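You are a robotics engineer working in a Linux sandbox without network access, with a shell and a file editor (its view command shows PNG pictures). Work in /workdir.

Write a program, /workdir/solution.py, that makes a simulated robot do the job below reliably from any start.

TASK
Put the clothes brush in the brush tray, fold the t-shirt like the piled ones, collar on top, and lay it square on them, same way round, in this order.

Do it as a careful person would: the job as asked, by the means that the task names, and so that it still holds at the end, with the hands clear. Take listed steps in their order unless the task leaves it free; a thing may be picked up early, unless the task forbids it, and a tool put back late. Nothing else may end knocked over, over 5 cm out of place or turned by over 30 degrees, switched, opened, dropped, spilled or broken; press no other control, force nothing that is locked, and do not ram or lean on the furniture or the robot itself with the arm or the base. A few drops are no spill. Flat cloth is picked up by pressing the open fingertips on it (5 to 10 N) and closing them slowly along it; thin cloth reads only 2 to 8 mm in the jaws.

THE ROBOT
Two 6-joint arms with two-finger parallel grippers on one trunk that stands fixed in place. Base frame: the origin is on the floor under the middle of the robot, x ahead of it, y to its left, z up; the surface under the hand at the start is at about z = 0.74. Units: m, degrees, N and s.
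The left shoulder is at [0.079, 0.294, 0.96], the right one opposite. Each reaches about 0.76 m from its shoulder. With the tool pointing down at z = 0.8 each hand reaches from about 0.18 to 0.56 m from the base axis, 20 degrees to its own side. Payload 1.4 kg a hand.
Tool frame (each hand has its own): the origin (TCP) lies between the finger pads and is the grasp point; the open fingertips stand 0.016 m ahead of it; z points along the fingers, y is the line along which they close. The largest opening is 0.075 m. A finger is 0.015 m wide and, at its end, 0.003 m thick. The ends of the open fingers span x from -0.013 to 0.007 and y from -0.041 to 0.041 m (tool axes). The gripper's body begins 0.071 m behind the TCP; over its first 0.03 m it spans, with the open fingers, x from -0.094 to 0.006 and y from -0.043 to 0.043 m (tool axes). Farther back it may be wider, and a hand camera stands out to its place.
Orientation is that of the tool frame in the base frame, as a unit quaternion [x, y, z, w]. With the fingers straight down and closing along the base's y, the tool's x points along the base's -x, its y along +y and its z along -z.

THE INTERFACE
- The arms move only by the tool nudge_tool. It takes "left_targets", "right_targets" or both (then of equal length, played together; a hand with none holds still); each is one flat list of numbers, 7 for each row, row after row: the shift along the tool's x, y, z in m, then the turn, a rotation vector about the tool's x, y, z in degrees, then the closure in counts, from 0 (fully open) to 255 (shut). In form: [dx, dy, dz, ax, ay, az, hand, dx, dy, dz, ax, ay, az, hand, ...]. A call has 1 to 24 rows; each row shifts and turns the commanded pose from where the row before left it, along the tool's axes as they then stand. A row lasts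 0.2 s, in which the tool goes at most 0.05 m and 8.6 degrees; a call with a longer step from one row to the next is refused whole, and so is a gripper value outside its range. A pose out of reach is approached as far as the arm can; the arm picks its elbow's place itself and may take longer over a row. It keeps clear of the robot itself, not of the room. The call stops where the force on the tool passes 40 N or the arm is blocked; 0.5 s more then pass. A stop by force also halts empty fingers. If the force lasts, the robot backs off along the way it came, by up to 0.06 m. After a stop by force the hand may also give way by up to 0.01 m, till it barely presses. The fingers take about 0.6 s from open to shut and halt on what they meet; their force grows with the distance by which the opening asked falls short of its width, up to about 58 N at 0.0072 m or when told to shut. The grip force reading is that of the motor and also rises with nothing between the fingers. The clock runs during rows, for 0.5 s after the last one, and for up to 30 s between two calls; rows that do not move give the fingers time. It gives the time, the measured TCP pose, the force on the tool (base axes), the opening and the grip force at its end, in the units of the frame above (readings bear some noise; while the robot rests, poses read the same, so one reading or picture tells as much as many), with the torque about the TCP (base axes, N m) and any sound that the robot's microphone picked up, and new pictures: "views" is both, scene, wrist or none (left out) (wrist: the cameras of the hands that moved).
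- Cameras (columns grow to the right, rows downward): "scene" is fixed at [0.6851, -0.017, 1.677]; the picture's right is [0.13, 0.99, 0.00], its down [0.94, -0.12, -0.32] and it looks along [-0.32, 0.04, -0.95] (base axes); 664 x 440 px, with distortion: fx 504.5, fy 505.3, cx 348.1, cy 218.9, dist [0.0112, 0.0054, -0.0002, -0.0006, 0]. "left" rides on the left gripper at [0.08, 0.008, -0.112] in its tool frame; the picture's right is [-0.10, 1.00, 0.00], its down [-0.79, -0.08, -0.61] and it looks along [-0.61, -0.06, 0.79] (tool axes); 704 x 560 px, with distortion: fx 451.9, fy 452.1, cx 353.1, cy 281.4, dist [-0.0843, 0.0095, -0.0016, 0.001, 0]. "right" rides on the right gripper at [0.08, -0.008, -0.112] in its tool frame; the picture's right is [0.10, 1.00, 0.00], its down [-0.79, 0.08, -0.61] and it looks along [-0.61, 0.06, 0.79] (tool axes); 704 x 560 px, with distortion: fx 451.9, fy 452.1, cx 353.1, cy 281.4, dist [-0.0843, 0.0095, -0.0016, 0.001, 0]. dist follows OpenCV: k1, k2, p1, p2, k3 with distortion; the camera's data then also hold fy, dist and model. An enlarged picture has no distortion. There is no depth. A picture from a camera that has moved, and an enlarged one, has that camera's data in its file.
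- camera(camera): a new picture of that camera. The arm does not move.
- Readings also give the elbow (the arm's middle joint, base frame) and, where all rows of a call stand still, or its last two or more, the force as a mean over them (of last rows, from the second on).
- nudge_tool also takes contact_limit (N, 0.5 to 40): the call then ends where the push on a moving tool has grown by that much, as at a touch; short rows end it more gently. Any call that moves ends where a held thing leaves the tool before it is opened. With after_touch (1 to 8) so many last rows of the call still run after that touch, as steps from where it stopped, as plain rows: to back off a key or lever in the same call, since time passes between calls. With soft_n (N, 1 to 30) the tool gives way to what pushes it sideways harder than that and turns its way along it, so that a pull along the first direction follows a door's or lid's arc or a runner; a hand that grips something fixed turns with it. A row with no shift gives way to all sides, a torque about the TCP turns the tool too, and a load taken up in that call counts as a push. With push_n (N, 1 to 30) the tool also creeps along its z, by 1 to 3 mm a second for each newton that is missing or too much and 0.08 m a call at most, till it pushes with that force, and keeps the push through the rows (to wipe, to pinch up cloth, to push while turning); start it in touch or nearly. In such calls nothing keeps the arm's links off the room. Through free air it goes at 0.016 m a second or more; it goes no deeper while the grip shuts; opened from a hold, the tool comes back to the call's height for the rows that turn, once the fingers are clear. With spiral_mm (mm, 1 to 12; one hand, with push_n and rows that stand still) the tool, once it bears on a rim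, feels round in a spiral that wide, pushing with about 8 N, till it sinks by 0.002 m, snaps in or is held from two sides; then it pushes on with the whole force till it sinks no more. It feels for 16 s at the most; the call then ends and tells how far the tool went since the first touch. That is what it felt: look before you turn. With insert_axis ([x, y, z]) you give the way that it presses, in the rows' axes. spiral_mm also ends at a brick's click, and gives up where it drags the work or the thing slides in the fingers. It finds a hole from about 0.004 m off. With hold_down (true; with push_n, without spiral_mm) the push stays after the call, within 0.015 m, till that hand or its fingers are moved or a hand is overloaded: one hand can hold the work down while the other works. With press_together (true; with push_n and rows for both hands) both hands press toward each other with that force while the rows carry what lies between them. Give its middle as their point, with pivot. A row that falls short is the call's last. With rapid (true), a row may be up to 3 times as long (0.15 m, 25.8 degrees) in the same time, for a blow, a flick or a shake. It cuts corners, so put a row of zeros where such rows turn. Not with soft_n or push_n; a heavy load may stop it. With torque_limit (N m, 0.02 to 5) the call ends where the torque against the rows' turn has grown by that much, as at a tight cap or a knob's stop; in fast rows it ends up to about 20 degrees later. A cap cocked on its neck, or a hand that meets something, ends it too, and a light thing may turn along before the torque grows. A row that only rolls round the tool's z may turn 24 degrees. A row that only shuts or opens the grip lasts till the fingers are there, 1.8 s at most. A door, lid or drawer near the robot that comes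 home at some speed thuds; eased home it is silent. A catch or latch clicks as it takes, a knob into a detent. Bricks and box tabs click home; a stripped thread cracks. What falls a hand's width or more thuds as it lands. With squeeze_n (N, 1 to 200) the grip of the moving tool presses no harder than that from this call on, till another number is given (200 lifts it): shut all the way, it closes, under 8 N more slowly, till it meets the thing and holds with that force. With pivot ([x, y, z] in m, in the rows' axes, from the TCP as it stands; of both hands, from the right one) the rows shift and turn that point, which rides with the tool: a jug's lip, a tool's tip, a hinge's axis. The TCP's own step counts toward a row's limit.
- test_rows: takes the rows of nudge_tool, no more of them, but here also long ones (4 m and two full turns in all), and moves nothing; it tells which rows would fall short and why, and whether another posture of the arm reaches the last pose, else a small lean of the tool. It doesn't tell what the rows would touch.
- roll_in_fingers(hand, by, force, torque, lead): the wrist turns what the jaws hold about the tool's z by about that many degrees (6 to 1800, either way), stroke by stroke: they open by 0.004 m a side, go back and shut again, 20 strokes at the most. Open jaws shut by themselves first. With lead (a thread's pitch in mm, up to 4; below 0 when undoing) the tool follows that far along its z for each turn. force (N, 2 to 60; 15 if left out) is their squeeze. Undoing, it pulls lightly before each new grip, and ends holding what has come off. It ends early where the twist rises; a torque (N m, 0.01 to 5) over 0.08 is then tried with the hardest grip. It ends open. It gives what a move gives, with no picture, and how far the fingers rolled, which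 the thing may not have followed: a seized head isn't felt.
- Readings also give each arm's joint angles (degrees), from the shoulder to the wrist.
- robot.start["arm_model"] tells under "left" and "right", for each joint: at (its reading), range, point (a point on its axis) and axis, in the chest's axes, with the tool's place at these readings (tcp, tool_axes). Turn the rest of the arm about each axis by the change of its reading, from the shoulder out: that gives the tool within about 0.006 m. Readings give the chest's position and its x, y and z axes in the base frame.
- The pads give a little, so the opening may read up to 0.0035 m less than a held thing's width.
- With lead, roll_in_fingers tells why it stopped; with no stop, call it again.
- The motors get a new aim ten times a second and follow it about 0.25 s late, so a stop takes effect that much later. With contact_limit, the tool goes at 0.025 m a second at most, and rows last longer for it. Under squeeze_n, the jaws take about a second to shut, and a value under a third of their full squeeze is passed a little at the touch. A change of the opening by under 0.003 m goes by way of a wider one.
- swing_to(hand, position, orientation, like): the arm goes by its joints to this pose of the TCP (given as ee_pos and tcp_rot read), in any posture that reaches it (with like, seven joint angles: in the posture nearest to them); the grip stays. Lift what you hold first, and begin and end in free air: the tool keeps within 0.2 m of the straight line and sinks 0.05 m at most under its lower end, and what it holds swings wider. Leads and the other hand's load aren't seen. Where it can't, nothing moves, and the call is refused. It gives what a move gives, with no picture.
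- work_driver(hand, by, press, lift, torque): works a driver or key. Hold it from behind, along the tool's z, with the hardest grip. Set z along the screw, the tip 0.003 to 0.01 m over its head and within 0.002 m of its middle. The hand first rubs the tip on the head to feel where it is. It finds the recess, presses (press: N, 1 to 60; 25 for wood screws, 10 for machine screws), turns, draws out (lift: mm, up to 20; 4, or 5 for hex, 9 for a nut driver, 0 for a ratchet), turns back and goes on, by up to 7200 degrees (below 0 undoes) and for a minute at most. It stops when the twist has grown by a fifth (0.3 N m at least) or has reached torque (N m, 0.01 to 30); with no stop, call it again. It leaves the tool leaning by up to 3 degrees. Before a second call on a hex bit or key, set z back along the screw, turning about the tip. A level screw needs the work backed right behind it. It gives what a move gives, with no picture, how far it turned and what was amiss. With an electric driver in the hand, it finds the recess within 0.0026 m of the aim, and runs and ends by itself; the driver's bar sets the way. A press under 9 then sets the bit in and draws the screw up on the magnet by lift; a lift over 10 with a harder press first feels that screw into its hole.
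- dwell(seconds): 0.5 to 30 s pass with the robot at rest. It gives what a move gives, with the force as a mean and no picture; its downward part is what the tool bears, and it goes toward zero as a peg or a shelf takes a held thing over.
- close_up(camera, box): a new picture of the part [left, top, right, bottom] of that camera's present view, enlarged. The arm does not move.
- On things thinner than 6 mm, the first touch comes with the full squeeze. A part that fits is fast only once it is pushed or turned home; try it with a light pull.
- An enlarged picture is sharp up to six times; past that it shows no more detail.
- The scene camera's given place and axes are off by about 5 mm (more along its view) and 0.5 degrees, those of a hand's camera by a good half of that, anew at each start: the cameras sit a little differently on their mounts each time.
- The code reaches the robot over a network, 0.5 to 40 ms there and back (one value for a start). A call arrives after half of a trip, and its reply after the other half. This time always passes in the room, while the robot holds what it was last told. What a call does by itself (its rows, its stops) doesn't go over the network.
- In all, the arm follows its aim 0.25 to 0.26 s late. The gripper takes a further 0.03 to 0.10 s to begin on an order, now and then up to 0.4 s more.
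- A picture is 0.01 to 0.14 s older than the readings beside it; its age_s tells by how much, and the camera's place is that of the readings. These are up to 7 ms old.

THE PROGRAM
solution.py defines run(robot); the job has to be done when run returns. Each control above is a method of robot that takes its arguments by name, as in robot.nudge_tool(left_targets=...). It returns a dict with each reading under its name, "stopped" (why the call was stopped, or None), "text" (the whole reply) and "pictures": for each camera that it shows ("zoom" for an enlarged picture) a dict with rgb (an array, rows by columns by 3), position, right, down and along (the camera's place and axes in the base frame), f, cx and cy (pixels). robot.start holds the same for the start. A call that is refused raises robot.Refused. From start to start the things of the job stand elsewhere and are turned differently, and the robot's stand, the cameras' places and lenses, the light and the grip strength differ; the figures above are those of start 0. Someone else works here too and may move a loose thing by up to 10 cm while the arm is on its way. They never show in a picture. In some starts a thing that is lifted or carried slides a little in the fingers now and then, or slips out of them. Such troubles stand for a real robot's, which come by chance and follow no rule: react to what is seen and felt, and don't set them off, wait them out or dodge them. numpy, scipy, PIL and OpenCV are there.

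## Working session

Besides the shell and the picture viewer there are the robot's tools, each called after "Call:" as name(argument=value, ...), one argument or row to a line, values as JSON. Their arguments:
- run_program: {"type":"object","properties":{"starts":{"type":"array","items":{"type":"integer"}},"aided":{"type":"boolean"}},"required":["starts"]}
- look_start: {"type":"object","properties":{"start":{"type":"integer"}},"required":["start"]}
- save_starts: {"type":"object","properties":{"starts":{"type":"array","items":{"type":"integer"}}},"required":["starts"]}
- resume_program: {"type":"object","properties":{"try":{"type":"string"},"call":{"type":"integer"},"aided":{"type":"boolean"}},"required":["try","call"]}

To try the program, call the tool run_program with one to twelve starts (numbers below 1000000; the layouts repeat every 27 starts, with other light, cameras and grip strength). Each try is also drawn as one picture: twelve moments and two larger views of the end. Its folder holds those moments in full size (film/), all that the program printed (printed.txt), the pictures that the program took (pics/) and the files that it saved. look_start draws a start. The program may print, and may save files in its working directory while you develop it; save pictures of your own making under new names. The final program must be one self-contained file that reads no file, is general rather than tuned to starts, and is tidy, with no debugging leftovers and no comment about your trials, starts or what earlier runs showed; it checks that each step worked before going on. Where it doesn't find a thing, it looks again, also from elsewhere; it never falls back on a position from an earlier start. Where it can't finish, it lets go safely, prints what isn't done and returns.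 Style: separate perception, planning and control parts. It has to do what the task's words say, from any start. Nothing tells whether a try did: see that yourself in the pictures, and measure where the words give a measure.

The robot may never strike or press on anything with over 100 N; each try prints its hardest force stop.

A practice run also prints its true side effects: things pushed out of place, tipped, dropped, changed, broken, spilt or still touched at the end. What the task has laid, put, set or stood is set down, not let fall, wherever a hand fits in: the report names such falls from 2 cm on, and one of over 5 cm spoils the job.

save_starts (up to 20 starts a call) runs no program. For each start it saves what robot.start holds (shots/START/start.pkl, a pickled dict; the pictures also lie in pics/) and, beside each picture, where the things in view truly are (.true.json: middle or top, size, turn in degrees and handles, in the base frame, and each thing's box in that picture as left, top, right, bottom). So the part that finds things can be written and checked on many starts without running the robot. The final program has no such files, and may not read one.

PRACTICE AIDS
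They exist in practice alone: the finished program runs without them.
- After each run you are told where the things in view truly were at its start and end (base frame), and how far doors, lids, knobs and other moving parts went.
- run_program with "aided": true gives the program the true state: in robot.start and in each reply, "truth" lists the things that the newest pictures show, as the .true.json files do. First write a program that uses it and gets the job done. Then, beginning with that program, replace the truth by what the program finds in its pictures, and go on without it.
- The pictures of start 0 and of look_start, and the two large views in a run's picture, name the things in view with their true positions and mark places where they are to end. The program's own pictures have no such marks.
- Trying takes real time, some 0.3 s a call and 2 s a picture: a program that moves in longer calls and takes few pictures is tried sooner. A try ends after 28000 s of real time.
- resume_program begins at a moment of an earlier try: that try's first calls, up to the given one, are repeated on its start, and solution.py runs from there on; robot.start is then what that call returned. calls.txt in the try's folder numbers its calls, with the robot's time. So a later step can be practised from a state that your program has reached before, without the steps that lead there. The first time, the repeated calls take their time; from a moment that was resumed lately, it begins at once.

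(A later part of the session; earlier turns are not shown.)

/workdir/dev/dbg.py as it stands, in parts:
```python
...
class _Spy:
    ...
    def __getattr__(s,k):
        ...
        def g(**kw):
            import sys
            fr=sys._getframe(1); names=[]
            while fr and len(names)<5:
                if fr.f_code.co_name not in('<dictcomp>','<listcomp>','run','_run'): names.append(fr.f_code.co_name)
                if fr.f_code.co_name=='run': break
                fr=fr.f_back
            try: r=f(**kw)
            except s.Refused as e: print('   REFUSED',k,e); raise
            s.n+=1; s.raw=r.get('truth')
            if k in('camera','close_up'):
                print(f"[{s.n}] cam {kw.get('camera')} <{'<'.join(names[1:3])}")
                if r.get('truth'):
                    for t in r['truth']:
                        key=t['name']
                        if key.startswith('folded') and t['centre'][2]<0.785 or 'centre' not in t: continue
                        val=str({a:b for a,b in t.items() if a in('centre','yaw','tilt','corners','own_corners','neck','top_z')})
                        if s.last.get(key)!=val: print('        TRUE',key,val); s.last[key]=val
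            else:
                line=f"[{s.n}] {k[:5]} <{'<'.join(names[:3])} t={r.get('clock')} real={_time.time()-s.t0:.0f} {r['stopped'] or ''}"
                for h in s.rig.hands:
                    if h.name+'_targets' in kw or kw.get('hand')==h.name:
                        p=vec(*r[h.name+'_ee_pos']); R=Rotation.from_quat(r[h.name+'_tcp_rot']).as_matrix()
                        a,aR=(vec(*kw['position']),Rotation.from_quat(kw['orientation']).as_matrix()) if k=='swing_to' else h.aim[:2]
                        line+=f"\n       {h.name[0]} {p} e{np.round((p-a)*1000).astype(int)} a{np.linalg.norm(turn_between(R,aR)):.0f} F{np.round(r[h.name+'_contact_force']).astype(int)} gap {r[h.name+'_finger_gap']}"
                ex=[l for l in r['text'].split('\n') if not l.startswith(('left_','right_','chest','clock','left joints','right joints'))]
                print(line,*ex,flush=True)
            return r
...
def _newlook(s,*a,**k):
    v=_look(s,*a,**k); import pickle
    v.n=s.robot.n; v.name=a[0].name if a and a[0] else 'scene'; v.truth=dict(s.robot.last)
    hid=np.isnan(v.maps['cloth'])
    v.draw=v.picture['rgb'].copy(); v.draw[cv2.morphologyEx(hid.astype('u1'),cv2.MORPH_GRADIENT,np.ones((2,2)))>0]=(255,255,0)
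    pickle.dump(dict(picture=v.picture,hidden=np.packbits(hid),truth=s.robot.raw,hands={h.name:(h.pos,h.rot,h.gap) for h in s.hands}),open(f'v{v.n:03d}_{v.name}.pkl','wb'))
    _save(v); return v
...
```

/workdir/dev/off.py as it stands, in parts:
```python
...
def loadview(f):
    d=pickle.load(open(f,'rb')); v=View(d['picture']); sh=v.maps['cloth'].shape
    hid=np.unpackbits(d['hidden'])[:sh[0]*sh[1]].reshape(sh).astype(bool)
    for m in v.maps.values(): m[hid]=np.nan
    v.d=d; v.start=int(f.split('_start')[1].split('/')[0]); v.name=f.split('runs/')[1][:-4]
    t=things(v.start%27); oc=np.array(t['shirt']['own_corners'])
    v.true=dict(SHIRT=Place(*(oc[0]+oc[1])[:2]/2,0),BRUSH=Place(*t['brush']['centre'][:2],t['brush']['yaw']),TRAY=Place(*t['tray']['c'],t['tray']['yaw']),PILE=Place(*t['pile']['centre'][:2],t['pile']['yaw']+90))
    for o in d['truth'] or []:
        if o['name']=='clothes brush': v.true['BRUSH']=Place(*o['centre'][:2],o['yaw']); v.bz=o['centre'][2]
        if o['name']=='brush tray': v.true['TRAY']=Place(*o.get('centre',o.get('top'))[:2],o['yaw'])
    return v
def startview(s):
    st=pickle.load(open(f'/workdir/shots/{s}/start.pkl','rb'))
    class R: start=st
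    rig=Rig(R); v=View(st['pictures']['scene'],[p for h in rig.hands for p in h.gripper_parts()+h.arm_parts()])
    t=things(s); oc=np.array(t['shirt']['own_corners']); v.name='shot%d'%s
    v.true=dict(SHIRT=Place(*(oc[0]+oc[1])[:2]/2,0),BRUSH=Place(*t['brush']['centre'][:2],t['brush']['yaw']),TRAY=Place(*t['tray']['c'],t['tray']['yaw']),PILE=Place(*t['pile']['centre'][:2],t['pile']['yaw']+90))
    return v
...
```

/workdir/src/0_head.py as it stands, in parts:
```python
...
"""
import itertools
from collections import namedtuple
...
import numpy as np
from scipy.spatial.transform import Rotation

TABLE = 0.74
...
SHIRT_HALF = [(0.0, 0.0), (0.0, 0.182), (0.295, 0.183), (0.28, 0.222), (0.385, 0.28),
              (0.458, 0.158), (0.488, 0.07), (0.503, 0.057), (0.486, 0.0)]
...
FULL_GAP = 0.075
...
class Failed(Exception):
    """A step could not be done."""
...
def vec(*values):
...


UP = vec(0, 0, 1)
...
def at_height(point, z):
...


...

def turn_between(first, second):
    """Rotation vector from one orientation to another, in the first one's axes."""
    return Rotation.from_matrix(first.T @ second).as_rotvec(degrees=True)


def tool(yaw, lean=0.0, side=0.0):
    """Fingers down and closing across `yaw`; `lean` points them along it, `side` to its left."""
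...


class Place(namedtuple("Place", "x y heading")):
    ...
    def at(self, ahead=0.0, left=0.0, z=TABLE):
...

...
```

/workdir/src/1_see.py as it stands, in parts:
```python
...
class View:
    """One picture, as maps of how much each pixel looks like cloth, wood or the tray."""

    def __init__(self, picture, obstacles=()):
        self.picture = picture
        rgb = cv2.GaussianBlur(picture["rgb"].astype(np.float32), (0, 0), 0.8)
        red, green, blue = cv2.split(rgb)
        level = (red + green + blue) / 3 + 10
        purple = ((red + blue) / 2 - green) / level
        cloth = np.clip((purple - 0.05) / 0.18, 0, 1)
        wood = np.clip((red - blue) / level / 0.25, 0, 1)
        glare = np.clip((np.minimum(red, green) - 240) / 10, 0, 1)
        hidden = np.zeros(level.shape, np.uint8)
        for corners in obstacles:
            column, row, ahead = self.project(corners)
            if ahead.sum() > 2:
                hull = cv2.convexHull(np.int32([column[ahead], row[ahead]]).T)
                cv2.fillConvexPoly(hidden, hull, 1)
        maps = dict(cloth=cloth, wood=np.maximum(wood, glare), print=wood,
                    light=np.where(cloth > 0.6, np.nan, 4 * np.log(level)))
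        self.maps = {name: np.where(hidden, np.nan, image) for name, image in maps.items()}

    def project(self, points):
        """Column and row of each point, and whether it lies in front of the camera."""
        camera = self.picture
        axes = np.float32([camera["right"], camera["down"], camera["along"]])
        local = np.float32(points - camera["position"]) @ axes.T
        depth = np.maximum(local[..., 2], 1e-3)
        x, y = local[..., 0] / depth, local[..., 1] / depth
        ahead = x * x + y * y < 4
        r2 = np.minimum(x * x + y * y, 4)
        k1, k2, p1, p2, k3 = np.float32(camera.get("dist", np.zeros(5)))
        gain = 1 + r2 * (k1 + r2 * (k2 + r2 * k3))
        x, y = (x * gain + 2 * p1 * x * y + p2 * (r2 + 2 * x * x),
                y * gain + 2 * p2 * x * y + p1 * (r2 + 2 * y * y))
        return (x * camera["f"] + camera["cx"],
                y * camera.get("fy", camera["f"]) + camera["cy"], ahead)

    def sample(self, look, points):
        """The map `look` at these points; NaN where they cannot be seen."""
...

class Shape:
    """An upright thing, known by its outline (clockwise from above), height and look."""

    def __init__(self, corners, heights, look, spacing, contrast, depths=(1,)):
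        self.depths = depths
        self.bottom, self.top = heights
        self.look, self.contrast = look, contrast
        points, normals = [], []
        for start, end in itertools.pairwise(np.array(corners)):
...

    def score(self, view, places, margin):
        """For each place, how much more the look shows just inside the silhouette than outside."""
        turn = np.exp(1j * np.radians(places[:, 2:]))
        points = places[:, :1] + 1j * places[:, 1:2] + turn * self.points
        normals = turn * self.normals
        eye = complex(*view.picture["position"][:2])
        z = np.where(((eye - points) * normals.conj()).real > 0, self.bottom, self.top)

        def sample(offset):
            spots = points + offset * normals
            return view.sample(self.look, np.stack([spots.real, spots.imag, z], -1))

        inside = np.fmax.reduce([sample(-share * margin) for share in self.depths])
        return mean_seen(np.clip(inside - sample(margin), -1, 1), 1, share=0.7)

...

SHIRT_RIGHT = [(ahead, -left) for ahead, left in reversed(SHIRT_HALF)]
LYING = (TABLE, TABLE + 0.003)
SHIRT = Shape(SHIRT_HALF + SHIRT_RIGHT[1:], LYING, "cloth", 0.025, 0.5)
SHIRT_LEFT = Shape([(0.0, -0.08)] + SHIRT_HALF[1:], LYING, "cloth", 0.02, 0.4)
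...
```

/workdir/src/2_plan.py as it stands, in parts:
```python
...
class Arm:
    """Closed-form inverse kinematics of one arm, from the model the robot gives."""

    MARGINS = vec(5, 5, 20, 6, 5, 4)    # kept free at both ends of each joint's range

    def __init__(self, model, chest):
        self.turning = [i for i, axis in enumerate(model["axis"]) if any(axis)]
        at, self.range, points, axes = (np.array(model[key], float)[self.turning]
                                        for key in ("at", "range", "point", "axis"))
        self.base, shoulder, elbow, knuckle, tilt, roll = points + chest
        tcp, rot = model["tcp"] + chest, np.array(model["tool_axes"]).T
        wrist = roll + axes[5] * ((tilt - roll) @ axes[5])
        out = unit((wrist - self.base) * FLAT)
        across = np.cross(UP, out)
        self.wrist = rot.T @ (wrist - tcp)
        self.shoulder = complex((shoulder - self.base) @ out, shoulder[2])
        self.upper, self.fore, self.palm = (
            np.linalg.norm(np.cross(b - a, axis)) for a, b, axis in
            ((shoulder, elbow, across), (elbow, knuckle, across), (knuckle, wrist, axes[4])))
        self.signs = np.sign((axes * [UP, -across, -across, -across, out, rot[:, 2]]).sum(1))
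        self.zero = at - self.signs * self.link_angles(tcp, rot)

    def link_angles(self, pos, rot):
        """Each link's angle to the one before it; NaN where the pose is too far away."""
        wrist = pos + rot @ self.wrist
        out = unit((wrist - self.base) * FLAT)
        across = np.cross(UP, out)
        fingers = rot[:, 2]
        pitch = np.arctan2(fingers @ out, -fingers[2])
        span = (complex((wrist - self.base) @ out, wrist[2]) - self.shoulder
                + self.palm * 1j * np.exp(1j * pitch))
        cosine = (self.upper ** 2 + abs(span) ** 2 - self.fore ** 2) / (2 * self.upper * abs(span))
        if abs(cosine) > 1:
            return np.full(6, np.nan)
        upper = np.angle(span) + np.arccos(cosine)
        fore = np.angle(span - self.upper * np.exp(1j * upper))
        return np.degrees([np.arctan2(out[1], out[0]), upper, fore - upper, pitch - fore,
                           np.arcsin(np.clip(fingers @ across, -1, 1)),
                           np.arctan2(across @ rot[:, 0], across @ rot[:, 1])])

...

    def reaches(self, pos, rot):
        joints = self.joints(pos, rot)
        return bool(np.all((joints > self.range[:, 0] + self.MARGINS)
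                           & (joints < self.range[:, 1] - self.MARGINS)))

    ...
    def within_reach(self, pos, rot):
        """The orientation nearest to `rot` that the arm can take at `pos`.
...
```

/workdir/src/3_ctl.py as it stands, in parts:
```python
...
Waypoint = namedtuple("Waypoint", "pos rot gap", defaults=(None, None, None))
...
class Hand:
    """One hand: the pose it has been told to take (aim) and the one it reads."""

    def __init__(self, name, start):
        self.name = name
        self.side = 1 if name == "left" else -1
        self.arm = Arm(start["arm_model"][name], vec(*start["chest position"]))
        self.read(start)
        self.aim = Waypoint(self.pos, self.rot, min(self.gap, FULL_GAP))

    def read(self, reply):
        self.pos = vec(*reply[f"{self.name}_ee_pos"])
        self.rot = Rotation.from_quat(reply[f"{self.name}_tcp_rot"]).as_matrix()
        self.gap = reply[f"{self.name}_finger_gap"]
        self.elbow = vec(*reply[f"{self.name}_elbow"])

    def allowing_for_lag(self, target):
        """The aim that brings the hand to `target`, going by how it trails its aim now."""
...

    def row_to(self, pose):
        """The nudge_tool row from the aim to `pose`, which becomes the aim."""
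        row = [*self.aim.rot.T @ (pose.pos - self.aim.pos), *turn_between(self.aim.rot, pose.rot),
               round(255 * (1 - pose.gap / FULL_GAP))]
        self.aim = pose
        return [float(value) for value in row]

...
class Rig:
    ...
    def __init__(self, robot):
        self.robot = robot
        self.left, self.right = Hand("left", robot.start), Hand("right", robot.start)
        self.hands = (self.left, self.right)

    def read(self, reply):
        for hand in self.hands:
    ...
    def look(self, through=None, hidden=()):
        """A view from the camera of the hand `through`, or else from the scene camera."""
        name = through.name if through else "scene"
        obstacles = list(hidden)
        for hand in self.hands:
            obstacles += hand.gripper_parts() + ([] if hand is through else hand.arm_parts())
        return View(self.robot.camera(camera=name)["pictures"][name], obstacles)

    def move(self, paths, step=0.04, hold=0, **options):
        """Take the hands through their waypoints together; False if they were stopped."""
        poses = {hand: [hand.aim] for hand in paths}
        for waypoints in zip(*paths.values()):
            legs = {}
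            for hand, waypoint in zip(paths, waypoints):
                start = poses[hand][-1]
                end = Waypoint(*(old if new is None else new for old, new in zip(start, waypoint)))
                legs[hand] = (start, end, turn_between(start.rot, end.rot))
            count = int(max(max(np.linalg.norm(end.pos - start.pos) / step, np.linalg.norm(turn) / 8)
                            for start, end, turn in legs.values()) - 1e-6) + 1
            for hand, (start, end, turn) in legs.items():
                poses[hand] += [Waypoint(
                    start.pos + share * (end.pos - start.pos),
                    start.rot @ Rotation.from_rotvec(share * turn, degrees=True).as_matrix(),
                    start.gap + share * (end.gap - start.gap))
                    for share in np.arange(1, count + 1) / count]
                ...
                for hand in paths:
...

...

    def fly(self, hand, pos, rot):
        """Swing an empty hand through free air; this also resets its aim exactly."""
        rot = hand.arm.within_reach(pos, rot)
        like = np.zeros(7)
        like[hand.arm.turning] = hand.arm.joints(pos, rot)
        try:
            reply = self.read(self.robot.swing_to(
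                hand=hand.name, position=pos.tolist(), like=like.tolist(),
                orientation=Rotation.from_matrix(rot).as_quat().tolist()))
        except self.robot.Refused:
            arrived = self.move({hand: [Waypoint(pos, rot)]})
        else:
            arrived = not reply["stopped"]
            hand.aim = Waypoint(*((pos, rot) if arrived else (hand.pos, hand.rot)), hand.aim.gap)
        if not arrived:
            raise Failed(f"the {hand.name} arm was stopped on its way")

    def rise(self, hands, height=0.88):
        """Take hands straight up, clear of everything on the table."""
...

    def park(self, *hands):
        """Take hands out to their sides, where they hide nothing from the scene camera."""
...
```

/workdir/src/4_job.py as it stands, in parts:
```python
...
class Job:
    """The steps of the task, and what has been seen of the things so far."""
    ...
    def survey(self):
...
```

View /tmp/m.png

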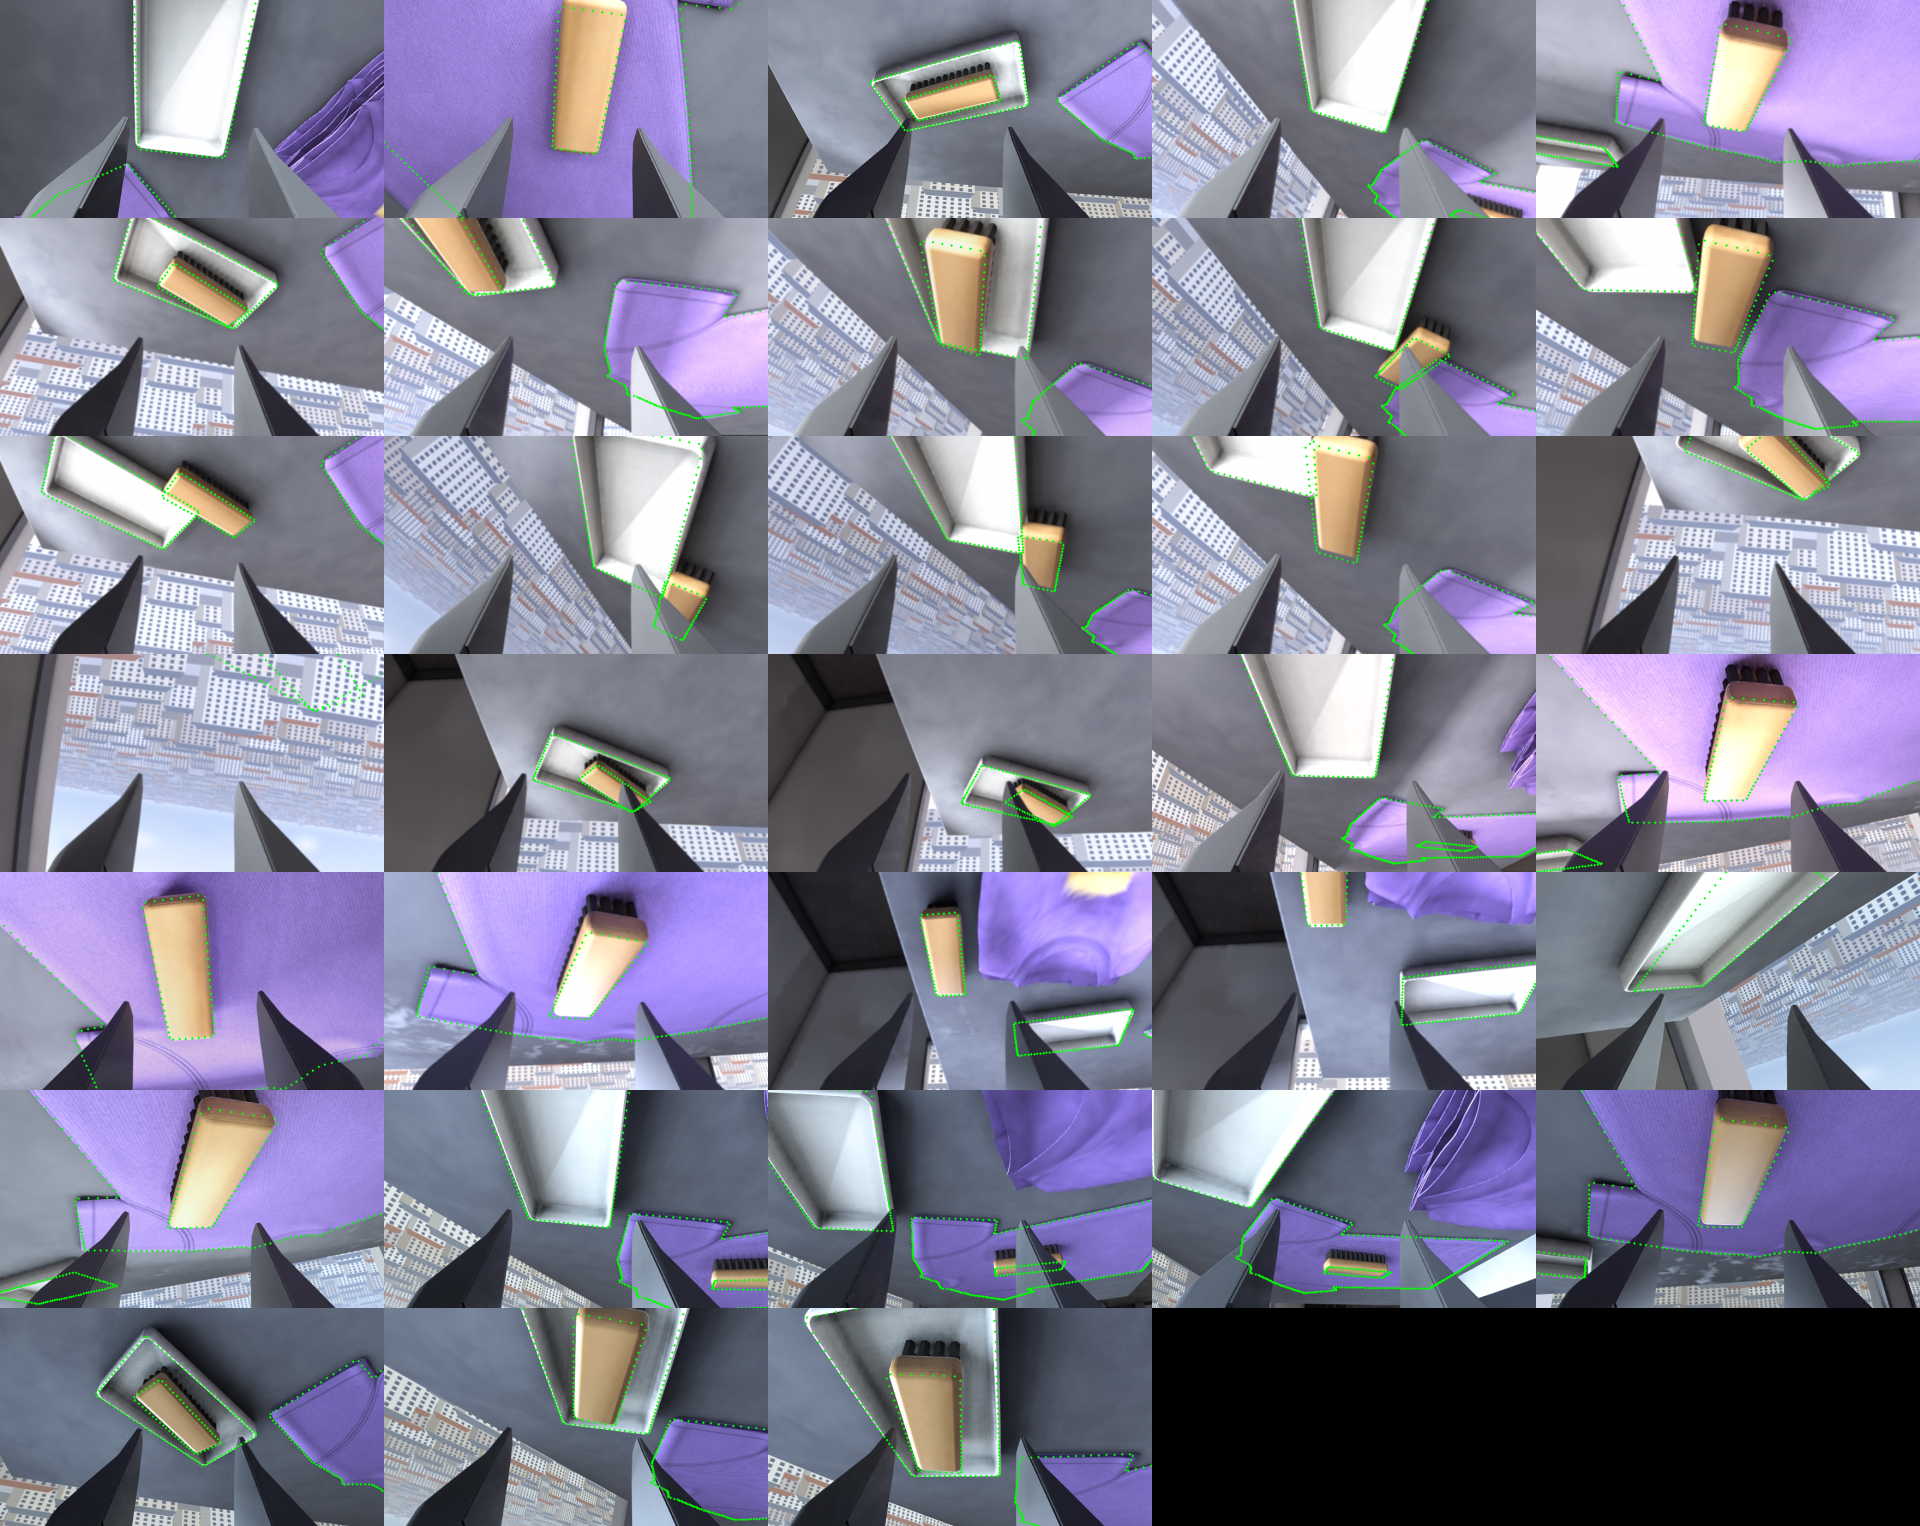

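```bash
cd /workdir/src; python3 - <<'E'
s=open('0_head.py').read()
s=s.replace('''def turn_between(''','''def rigid(turn, pivot, shift=0.0):
    """The 4x4 motion that turns by a rotation vector about `pivot` and then shifts."""
    motion = np.eye(4)
    motion[:3, :3] = Rotation.from_rotvec(turn, degrees=True).as_matrix()
    motion[:3, 3] = pivot - motion[:3, :3] @ pivot + shift
    return motion


def moved(motion, points):
    return points @ motion[:3, :3].T + motion[:3, 3]


def turn_between(''')
open('0_head.py','w').write(s)

s=open('1_see.py').read()
s=s.replace('''    def __init__(self, picture, obstacles=()):
        self.picture = picture
''','''    def __init__(self, picture, correction, obstacles):
        self.picture = picture
        self.correct(correction)
''')
s=s.replace('''    def project(self, points):''','''    def correct(self, motion):
        """Take the camera to be this motion away from its given place."""
        axes = np.array([self.picture[name] for name in ("right", "down", "along")])
        self.eye = moved(motion, np.array(self.picture["position"]))
        self.axes = axes @ motion[:3, :3].T

    def project(self, points):''')
s=s.replace('''        axes = np.float32([camera["right"], camera["down"], camera["along"]])
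        local = np.float32(points - camera["position"]) @ axes.T
''','''        local = np.float32(points - self.eye) @ np.float32(self.axes.T)
''')
s=s.replace('complex(*view.picture["position"][:2])','complex(*view.eye[:2])')
s=s.replace('''class Shape:''','''def find_edges(view, points, inward, span):
    """How far along `inward` the cloth begins, from each of the points; NaN where unseen."""
    pitch, width = 0.001, 6
    steps = np.arange(-span - width * pitch, span + width * pitch, pitch)
    cloth = view.sample("cloth", points[:, None] + steps[:, None] * inward[..., None, :])
    means = np.lib.stride_tricks.sliding_window_view(cloth, width, axis=1).mean(-1)
    rise = np.nan_to_num(means[:, width:] - means[:, :-width])
    offsets = steps[rise.argmax(1) + width] - pitch / 2
    return np.where(rise.max(1) > 0.4, offsets, np.nan)


class Shape:''')
s=s.replace('''    def score(self, view, places, margin):''','''    def outline(self, place):
        """Points of the outline at `place`, and the inward direction at each."""
        points = np.array([place.at(p.real, p.imag, self.top) for p in self.points])
        return points, np.array([-n.real * place.ahead - n.imag * place.left for n in self.normals])

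    def score(self, view, places, margin):''')
s+='''Shot = namedtuple("Shot", "view correction")    # correction: camera errors -> its motion


def calibrate(shots, shirt, spreads):
    """The errors that make the flat shirt's outline agree best with all the shots.

    `spreads` tells how large each error is expected to be. None if no good fit is found.
    """
    spreads = np.concatenate([spreads, [0.02, 0.02, 2.0]])
    outline = Shape(SHIRT_OUTLINE, (TABLE, TABLE + 0.002), "cloth", 0.012, 0)
    points, inward = outline.outline(shirt)

    def shirt_motion(errors):
        return rigid(errors[-1] * UP, points.mean(0), vec(*errors[-3:-1], 0))

    def misses(scaled, sightings):
        errors = scaled * spreads
        back = np.linalg.inv(shirt_motion(errors))
        result = []
        for shot, seen, found, weights in sightings:
            motion = back @ shot.correction(errors)
            eye = moved(motion, np.array(shot.view.picture["position"]))
            rays = moved(motion, found) - eye
            hits = eye + rays * (outline.top - eye[2]) / rays[:, 2:]
            result.append(((hits - points[seen]) * inward[seen]).sum(1) * weights)
        return np.concatenate(result)

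    def costs(scaled, sightings):
        miss = misses(scaled, sightings)
        return np.concatenate([0.3 * np.sign(miss) * np.sqrt(np.log1p(miss ** 2)), scaled])

    scaled = np.zeros(len(spreads))
    for span in (0.05, 0.025, 0.012, 0.008):
        errors, sightings = scaled * spreads, []
        expected = moved(shirt_motion(errors), points)
        for shot in shots:
            motion = shot.correction(errors)
            shot.view.correct(motion)
            offsets = find_edges(shot.view, expected, inward, span)
            seen = np.isfinite(offsets)
            found = (expected + offsets[:, None] * inward)[seen]
            slant = np.linalg.norm(found - shot.view.eye, axis=1) / (shot.view.eye[2] - TABLE)
            sightings.append((shot, seen, moved(np.linalg.inv(motion), found),
                              1 / (0.15 * span * slant)))
        scaled = least_squares(costs, scaled, args=(sightings,), max_nfev=15).x
    return (scaled * spreads)[:-3] if np.median(abs(misses(scaled, sightings))) < 1.5 else None


'''
s=s.replace('''SHIRT_RIGHT = [(ahead, -left) for ahead, left in reversed(SHIRT_HALF)]
''','''SHIRT_OUTLINE = SHIRT_HALF + [(ahead, -left) for ahead, left in SHIRT_HALF[-2::-1]]
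''').replace("SHIRT_HALF + SHIRT_RIGHT[1:]","SHIRT_OUTLINE")
open('1_see.py','w').write(s)
s=open('0_head.py').read().replace("from scipy.spatial","from scipy.optimize import least_squares\nfrom scipy.spatial"); open('0_head.py','w').write(s)

s=open('2_plan.py').read()
s=s.replace("vec(5, 5, 20, 6, 5, 4) ","vec(5, 5, 36, 6, 5, 4) ")
s=s.replace('''        at, self.range, points, axes = (np.array(model[key], float)[self.turning]
                                        for key in ("at", "range", "point", "axis"))
        self.base, shoulder, elbow, knuckle, tilt, roll = points + chest
''','''        self.at, self.range, points, axes = (np.array(model[key], float)[self.turning]
                                             for key in ("at", "range", "point", "axis"))
        self.points, self.axes = points + chest, axes
        self.offsets = np.zeros(6)      # true joint angles less the read ones
        self.base, shoulder, elbow, knuckle, tilt, roll = self.points
''').replace("self.zero = at -","self.zero = self.at -")
s=s.replace('''; NaN where the pose is too far away."""''','''; the elbow is straight for a pose too far."""''')
s=s.replace('''        if abs(cosine) > 1:
            return np.full(6, np.nan)
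        upper = np.angle(span) + np.arccos(cosine)
''','''        upper = np.angle(span) + np.arccos(np.clip(cosine, -1, 1))
''')
s=s.replace('''    def reaches(self, pos, rot):
        joints = self.joints(pos, rot)
''','''    def displacement(self, pos, rot, offsets):
        """The motion of the tool when the joints turn on by `offsets` from this pose."""
        turns = self.joints(pos, rot) - self.at
        before, after = (functools.reduce(np.matmul, map(rigid, self.axes * angles[:, None],
                                                         self.points))
                         for angles in (turns, turns + offsets))
        return after @ np.linalg.inv(before)

    def reaches(self, pos, rot):
        joints = self.joints(pos, rot) - self.offsets
''')
open('2_plan.py','w').write(s)
s=open('0_head.py').read().replace("import itertools","import functools\nimport itertools"); open('0_head.py','w').write(s)

s=open('3_ctl.py').read()
s=s.replace('''    """One hand: the pose it has been told to take (aim) and the one it reads."""
''','''    """One hand: where it is and where it has been told to go (its aim).

    Both are true poses; the robot's readings and commands differ by the arm's joint offsets.
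    """
''')
s=s.replace('''        self.aim = Waypoint(self.pos, self.rot, min(self.gap, FULL_GAP))

    def read(self, reply):
        self.pos = vec(*reply[f"{self.name}_ee_pos"])
        self.rot = Rotation.from_quat(reply[f"{self.name}_tcp_rot"]).as_matrix()
''','''        self.aim = Waypoint(self.pos, self.rot, min(self.gap, FULL_GAP))

    def read(self, reply):
        self.reading = (vec(*reply[f"{self.name}_ee_pos"]),
                        Rotation.from_quat(reply[f"{self.name}_tcp_rot"]).as_matrix())
        self.correction = self.arm.displacement(*self.reading, self.arm.offsets)
        self.pos = moved(self.correction, self.reading[0])
        self.rot = self.correction[:3, :3] @ self.reading[1]
''')
s=s.replace('''    def row_to(self, pose):
        """The nudge_tool row from the aim to `pose`, which becomes the aim."""
        row = [*self.aim.rot.T @ (pose.pos - self.aim.pos), *turn_between(self.aim.rot, pose.rot),
               round(255 * (1 - pose.gap / FULL_GAP))]
''','''    def command_for(self, pos, rot):
        motion = self.arm.displacement(pos, rot, -self.arm.offsets)
        return moved(motion, pos), motion[:3, :3] @ rot

    def row_to(self, pose):
        """The nudge_tool row from the aim to `pose`, which becomes the aim."""
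        (start, axes), (end, rot) = self.command_for(*self.aim[:2]), self.command_for(*pose[:2])
        row = [*axes.T @ (end - start), *turn_between(axes, rot),
               round(255 * (1 - pose.gap / FULL_GAP))]
''')
s=s.replace('''        self.hands = (self.left, self.right)
''','''        self.hands = (self.left, self.right)
        self.scene_correction = np.eye(4)
''')
s=s.replace('''        return View(self.robot.camera(camera=name)["pictures"][name], obstacles)''','''        correction = through.correction if through else self.scene_correction
        return View(self.robot.camera(camera=name)["pictures"][name], correction, obstacles)''')
s=s.replace("np.linalg.norm(turn) / 8)","np.linalg.norm(turn) / 7.5)")
s=s[:s.index("    def fly(")]+'''    def fly(self, hand, pos, rot):
        """Swing an empty hand through free air; this also resets its aim exactly."""
        rot = hand.arm.within_reach(pos, rot)
        command = hand.command_for(pos, rot)
        like = np.zeros(7)
        like[hand.arm.turning] = hand.arm.joints(*command)
        try:
            self.read(self.robot.swing_to(
                hand=hand.name, position=command[0].tolist(), like=like.tolist(),
                orientation=Rotation.from_matrix(command[1]).as_quat().tolist()))
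            hand.aim = Waypoint(pos, rot, hand.aim.gap)
        except self.robot.Refused:
            self.move({hand: [Waypoint(pos, rot)]})
        if np.linalg.norm(hand.pos - pos) > 0.04:
            hand.aim = Waypoint(hand.pos, hand.rot, hand.aim.gap)
            raise Failed(f"the {hand.name} arm was stopped on its way")

'''+s[s.index("    def rise("):]
open('3_ctl.py','w').write(s)
s=open('/workdir/dev/dbg.py').read()
s=s.replace("hands={h.name:(h.pos,h.rot,h.gap) for h in s.hands}","hands={h.name:(h.pos,h.rot,h.gap) for h in s.hands},readings={h.name:h.reading for h in s.hands},offsets={h.name:h.arm.offsets for h in s.hands},model=s.robot.start.get('arm_model'),corr=(a[0].correction if a and a[0] else s.scene_correction)")
s=s.replace("""Rotation.from_quat(kw['orientation']).as_matrix()) if k=='swing_to' else h.aim[:2]""","""Rotation.from_quat(kw['orientation']).as_matrix()) if k=='swing_to' else h.command_for(*h.aim[:2])""")
s=s.replace("""{h.name[0]} {p} e""","""{h.name[0]} {moved(h.arm.displacement(p,R,h.arm.offsets),p)} e""")
open('/workdir/dev/dbg.py','w').write(s)
s=open('/workdir/dev/off.py').read()
s=s.replace("v=View(d['picture']);","v=View(d['picture'],d.get('corr',np.eye(4)),[]);").replace("View(st['pictures']['scene'],","View(st['pictures']['scene'],np.eye(4),")
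open('/workdir/dev/off.py','w').write(s)
E
cat > /tmp/x.py <<'E'
def run(robot):
    job=Job(robot); job.survey(); rig=job.rig; s=job.shirt
    P={rig.left:[(0.20,0.20,0.92,25,5),(0.24,-0.08,0.92,-25,10),(0.10,0.13,0.92,-90,10),
                 (0.345,0.247,0.80,31,20),(0.345,-0.247,0.80,-31,20),(0.04,0.12,0.81,-90,20),(0.23,-0.02,0.81,-90,22),(0.05,-0.13,0.82,0,-20)],
       rig.right:[(0.10,-0.15,0.92,90,10),(0.18,-0.26,0.92,25,5),(0.36,-0.36,0.92,75,15),
                 (0.04,-0.12,0.81,90,25),(0.22,-0.22,0.81,90,28),(0.28,-0.22,0.83,-20,30),(0.40,-0.40,0.84,80,30)]}
    for h,L in P.items():
        for u,v,z,yaw,lean in L:
            p=s.at(u,v,z); R=h.arm.within_reach(p,tool(yaw,lean))
            rig.rise([h],0.9); rig.fly(h,at_height(p,max(z,0.9))+(vec(0.03,0,0) if z<0.9 else 0),R)
            if z<0.9: rig.move({h:[Waypoint(p,R)]})
            rig.look(h)
        rig.rise([h],0.9); rig.park(h)
E
/workdir/dev/build.sh /tmp/x.py
```

```text
814 solution.py
```

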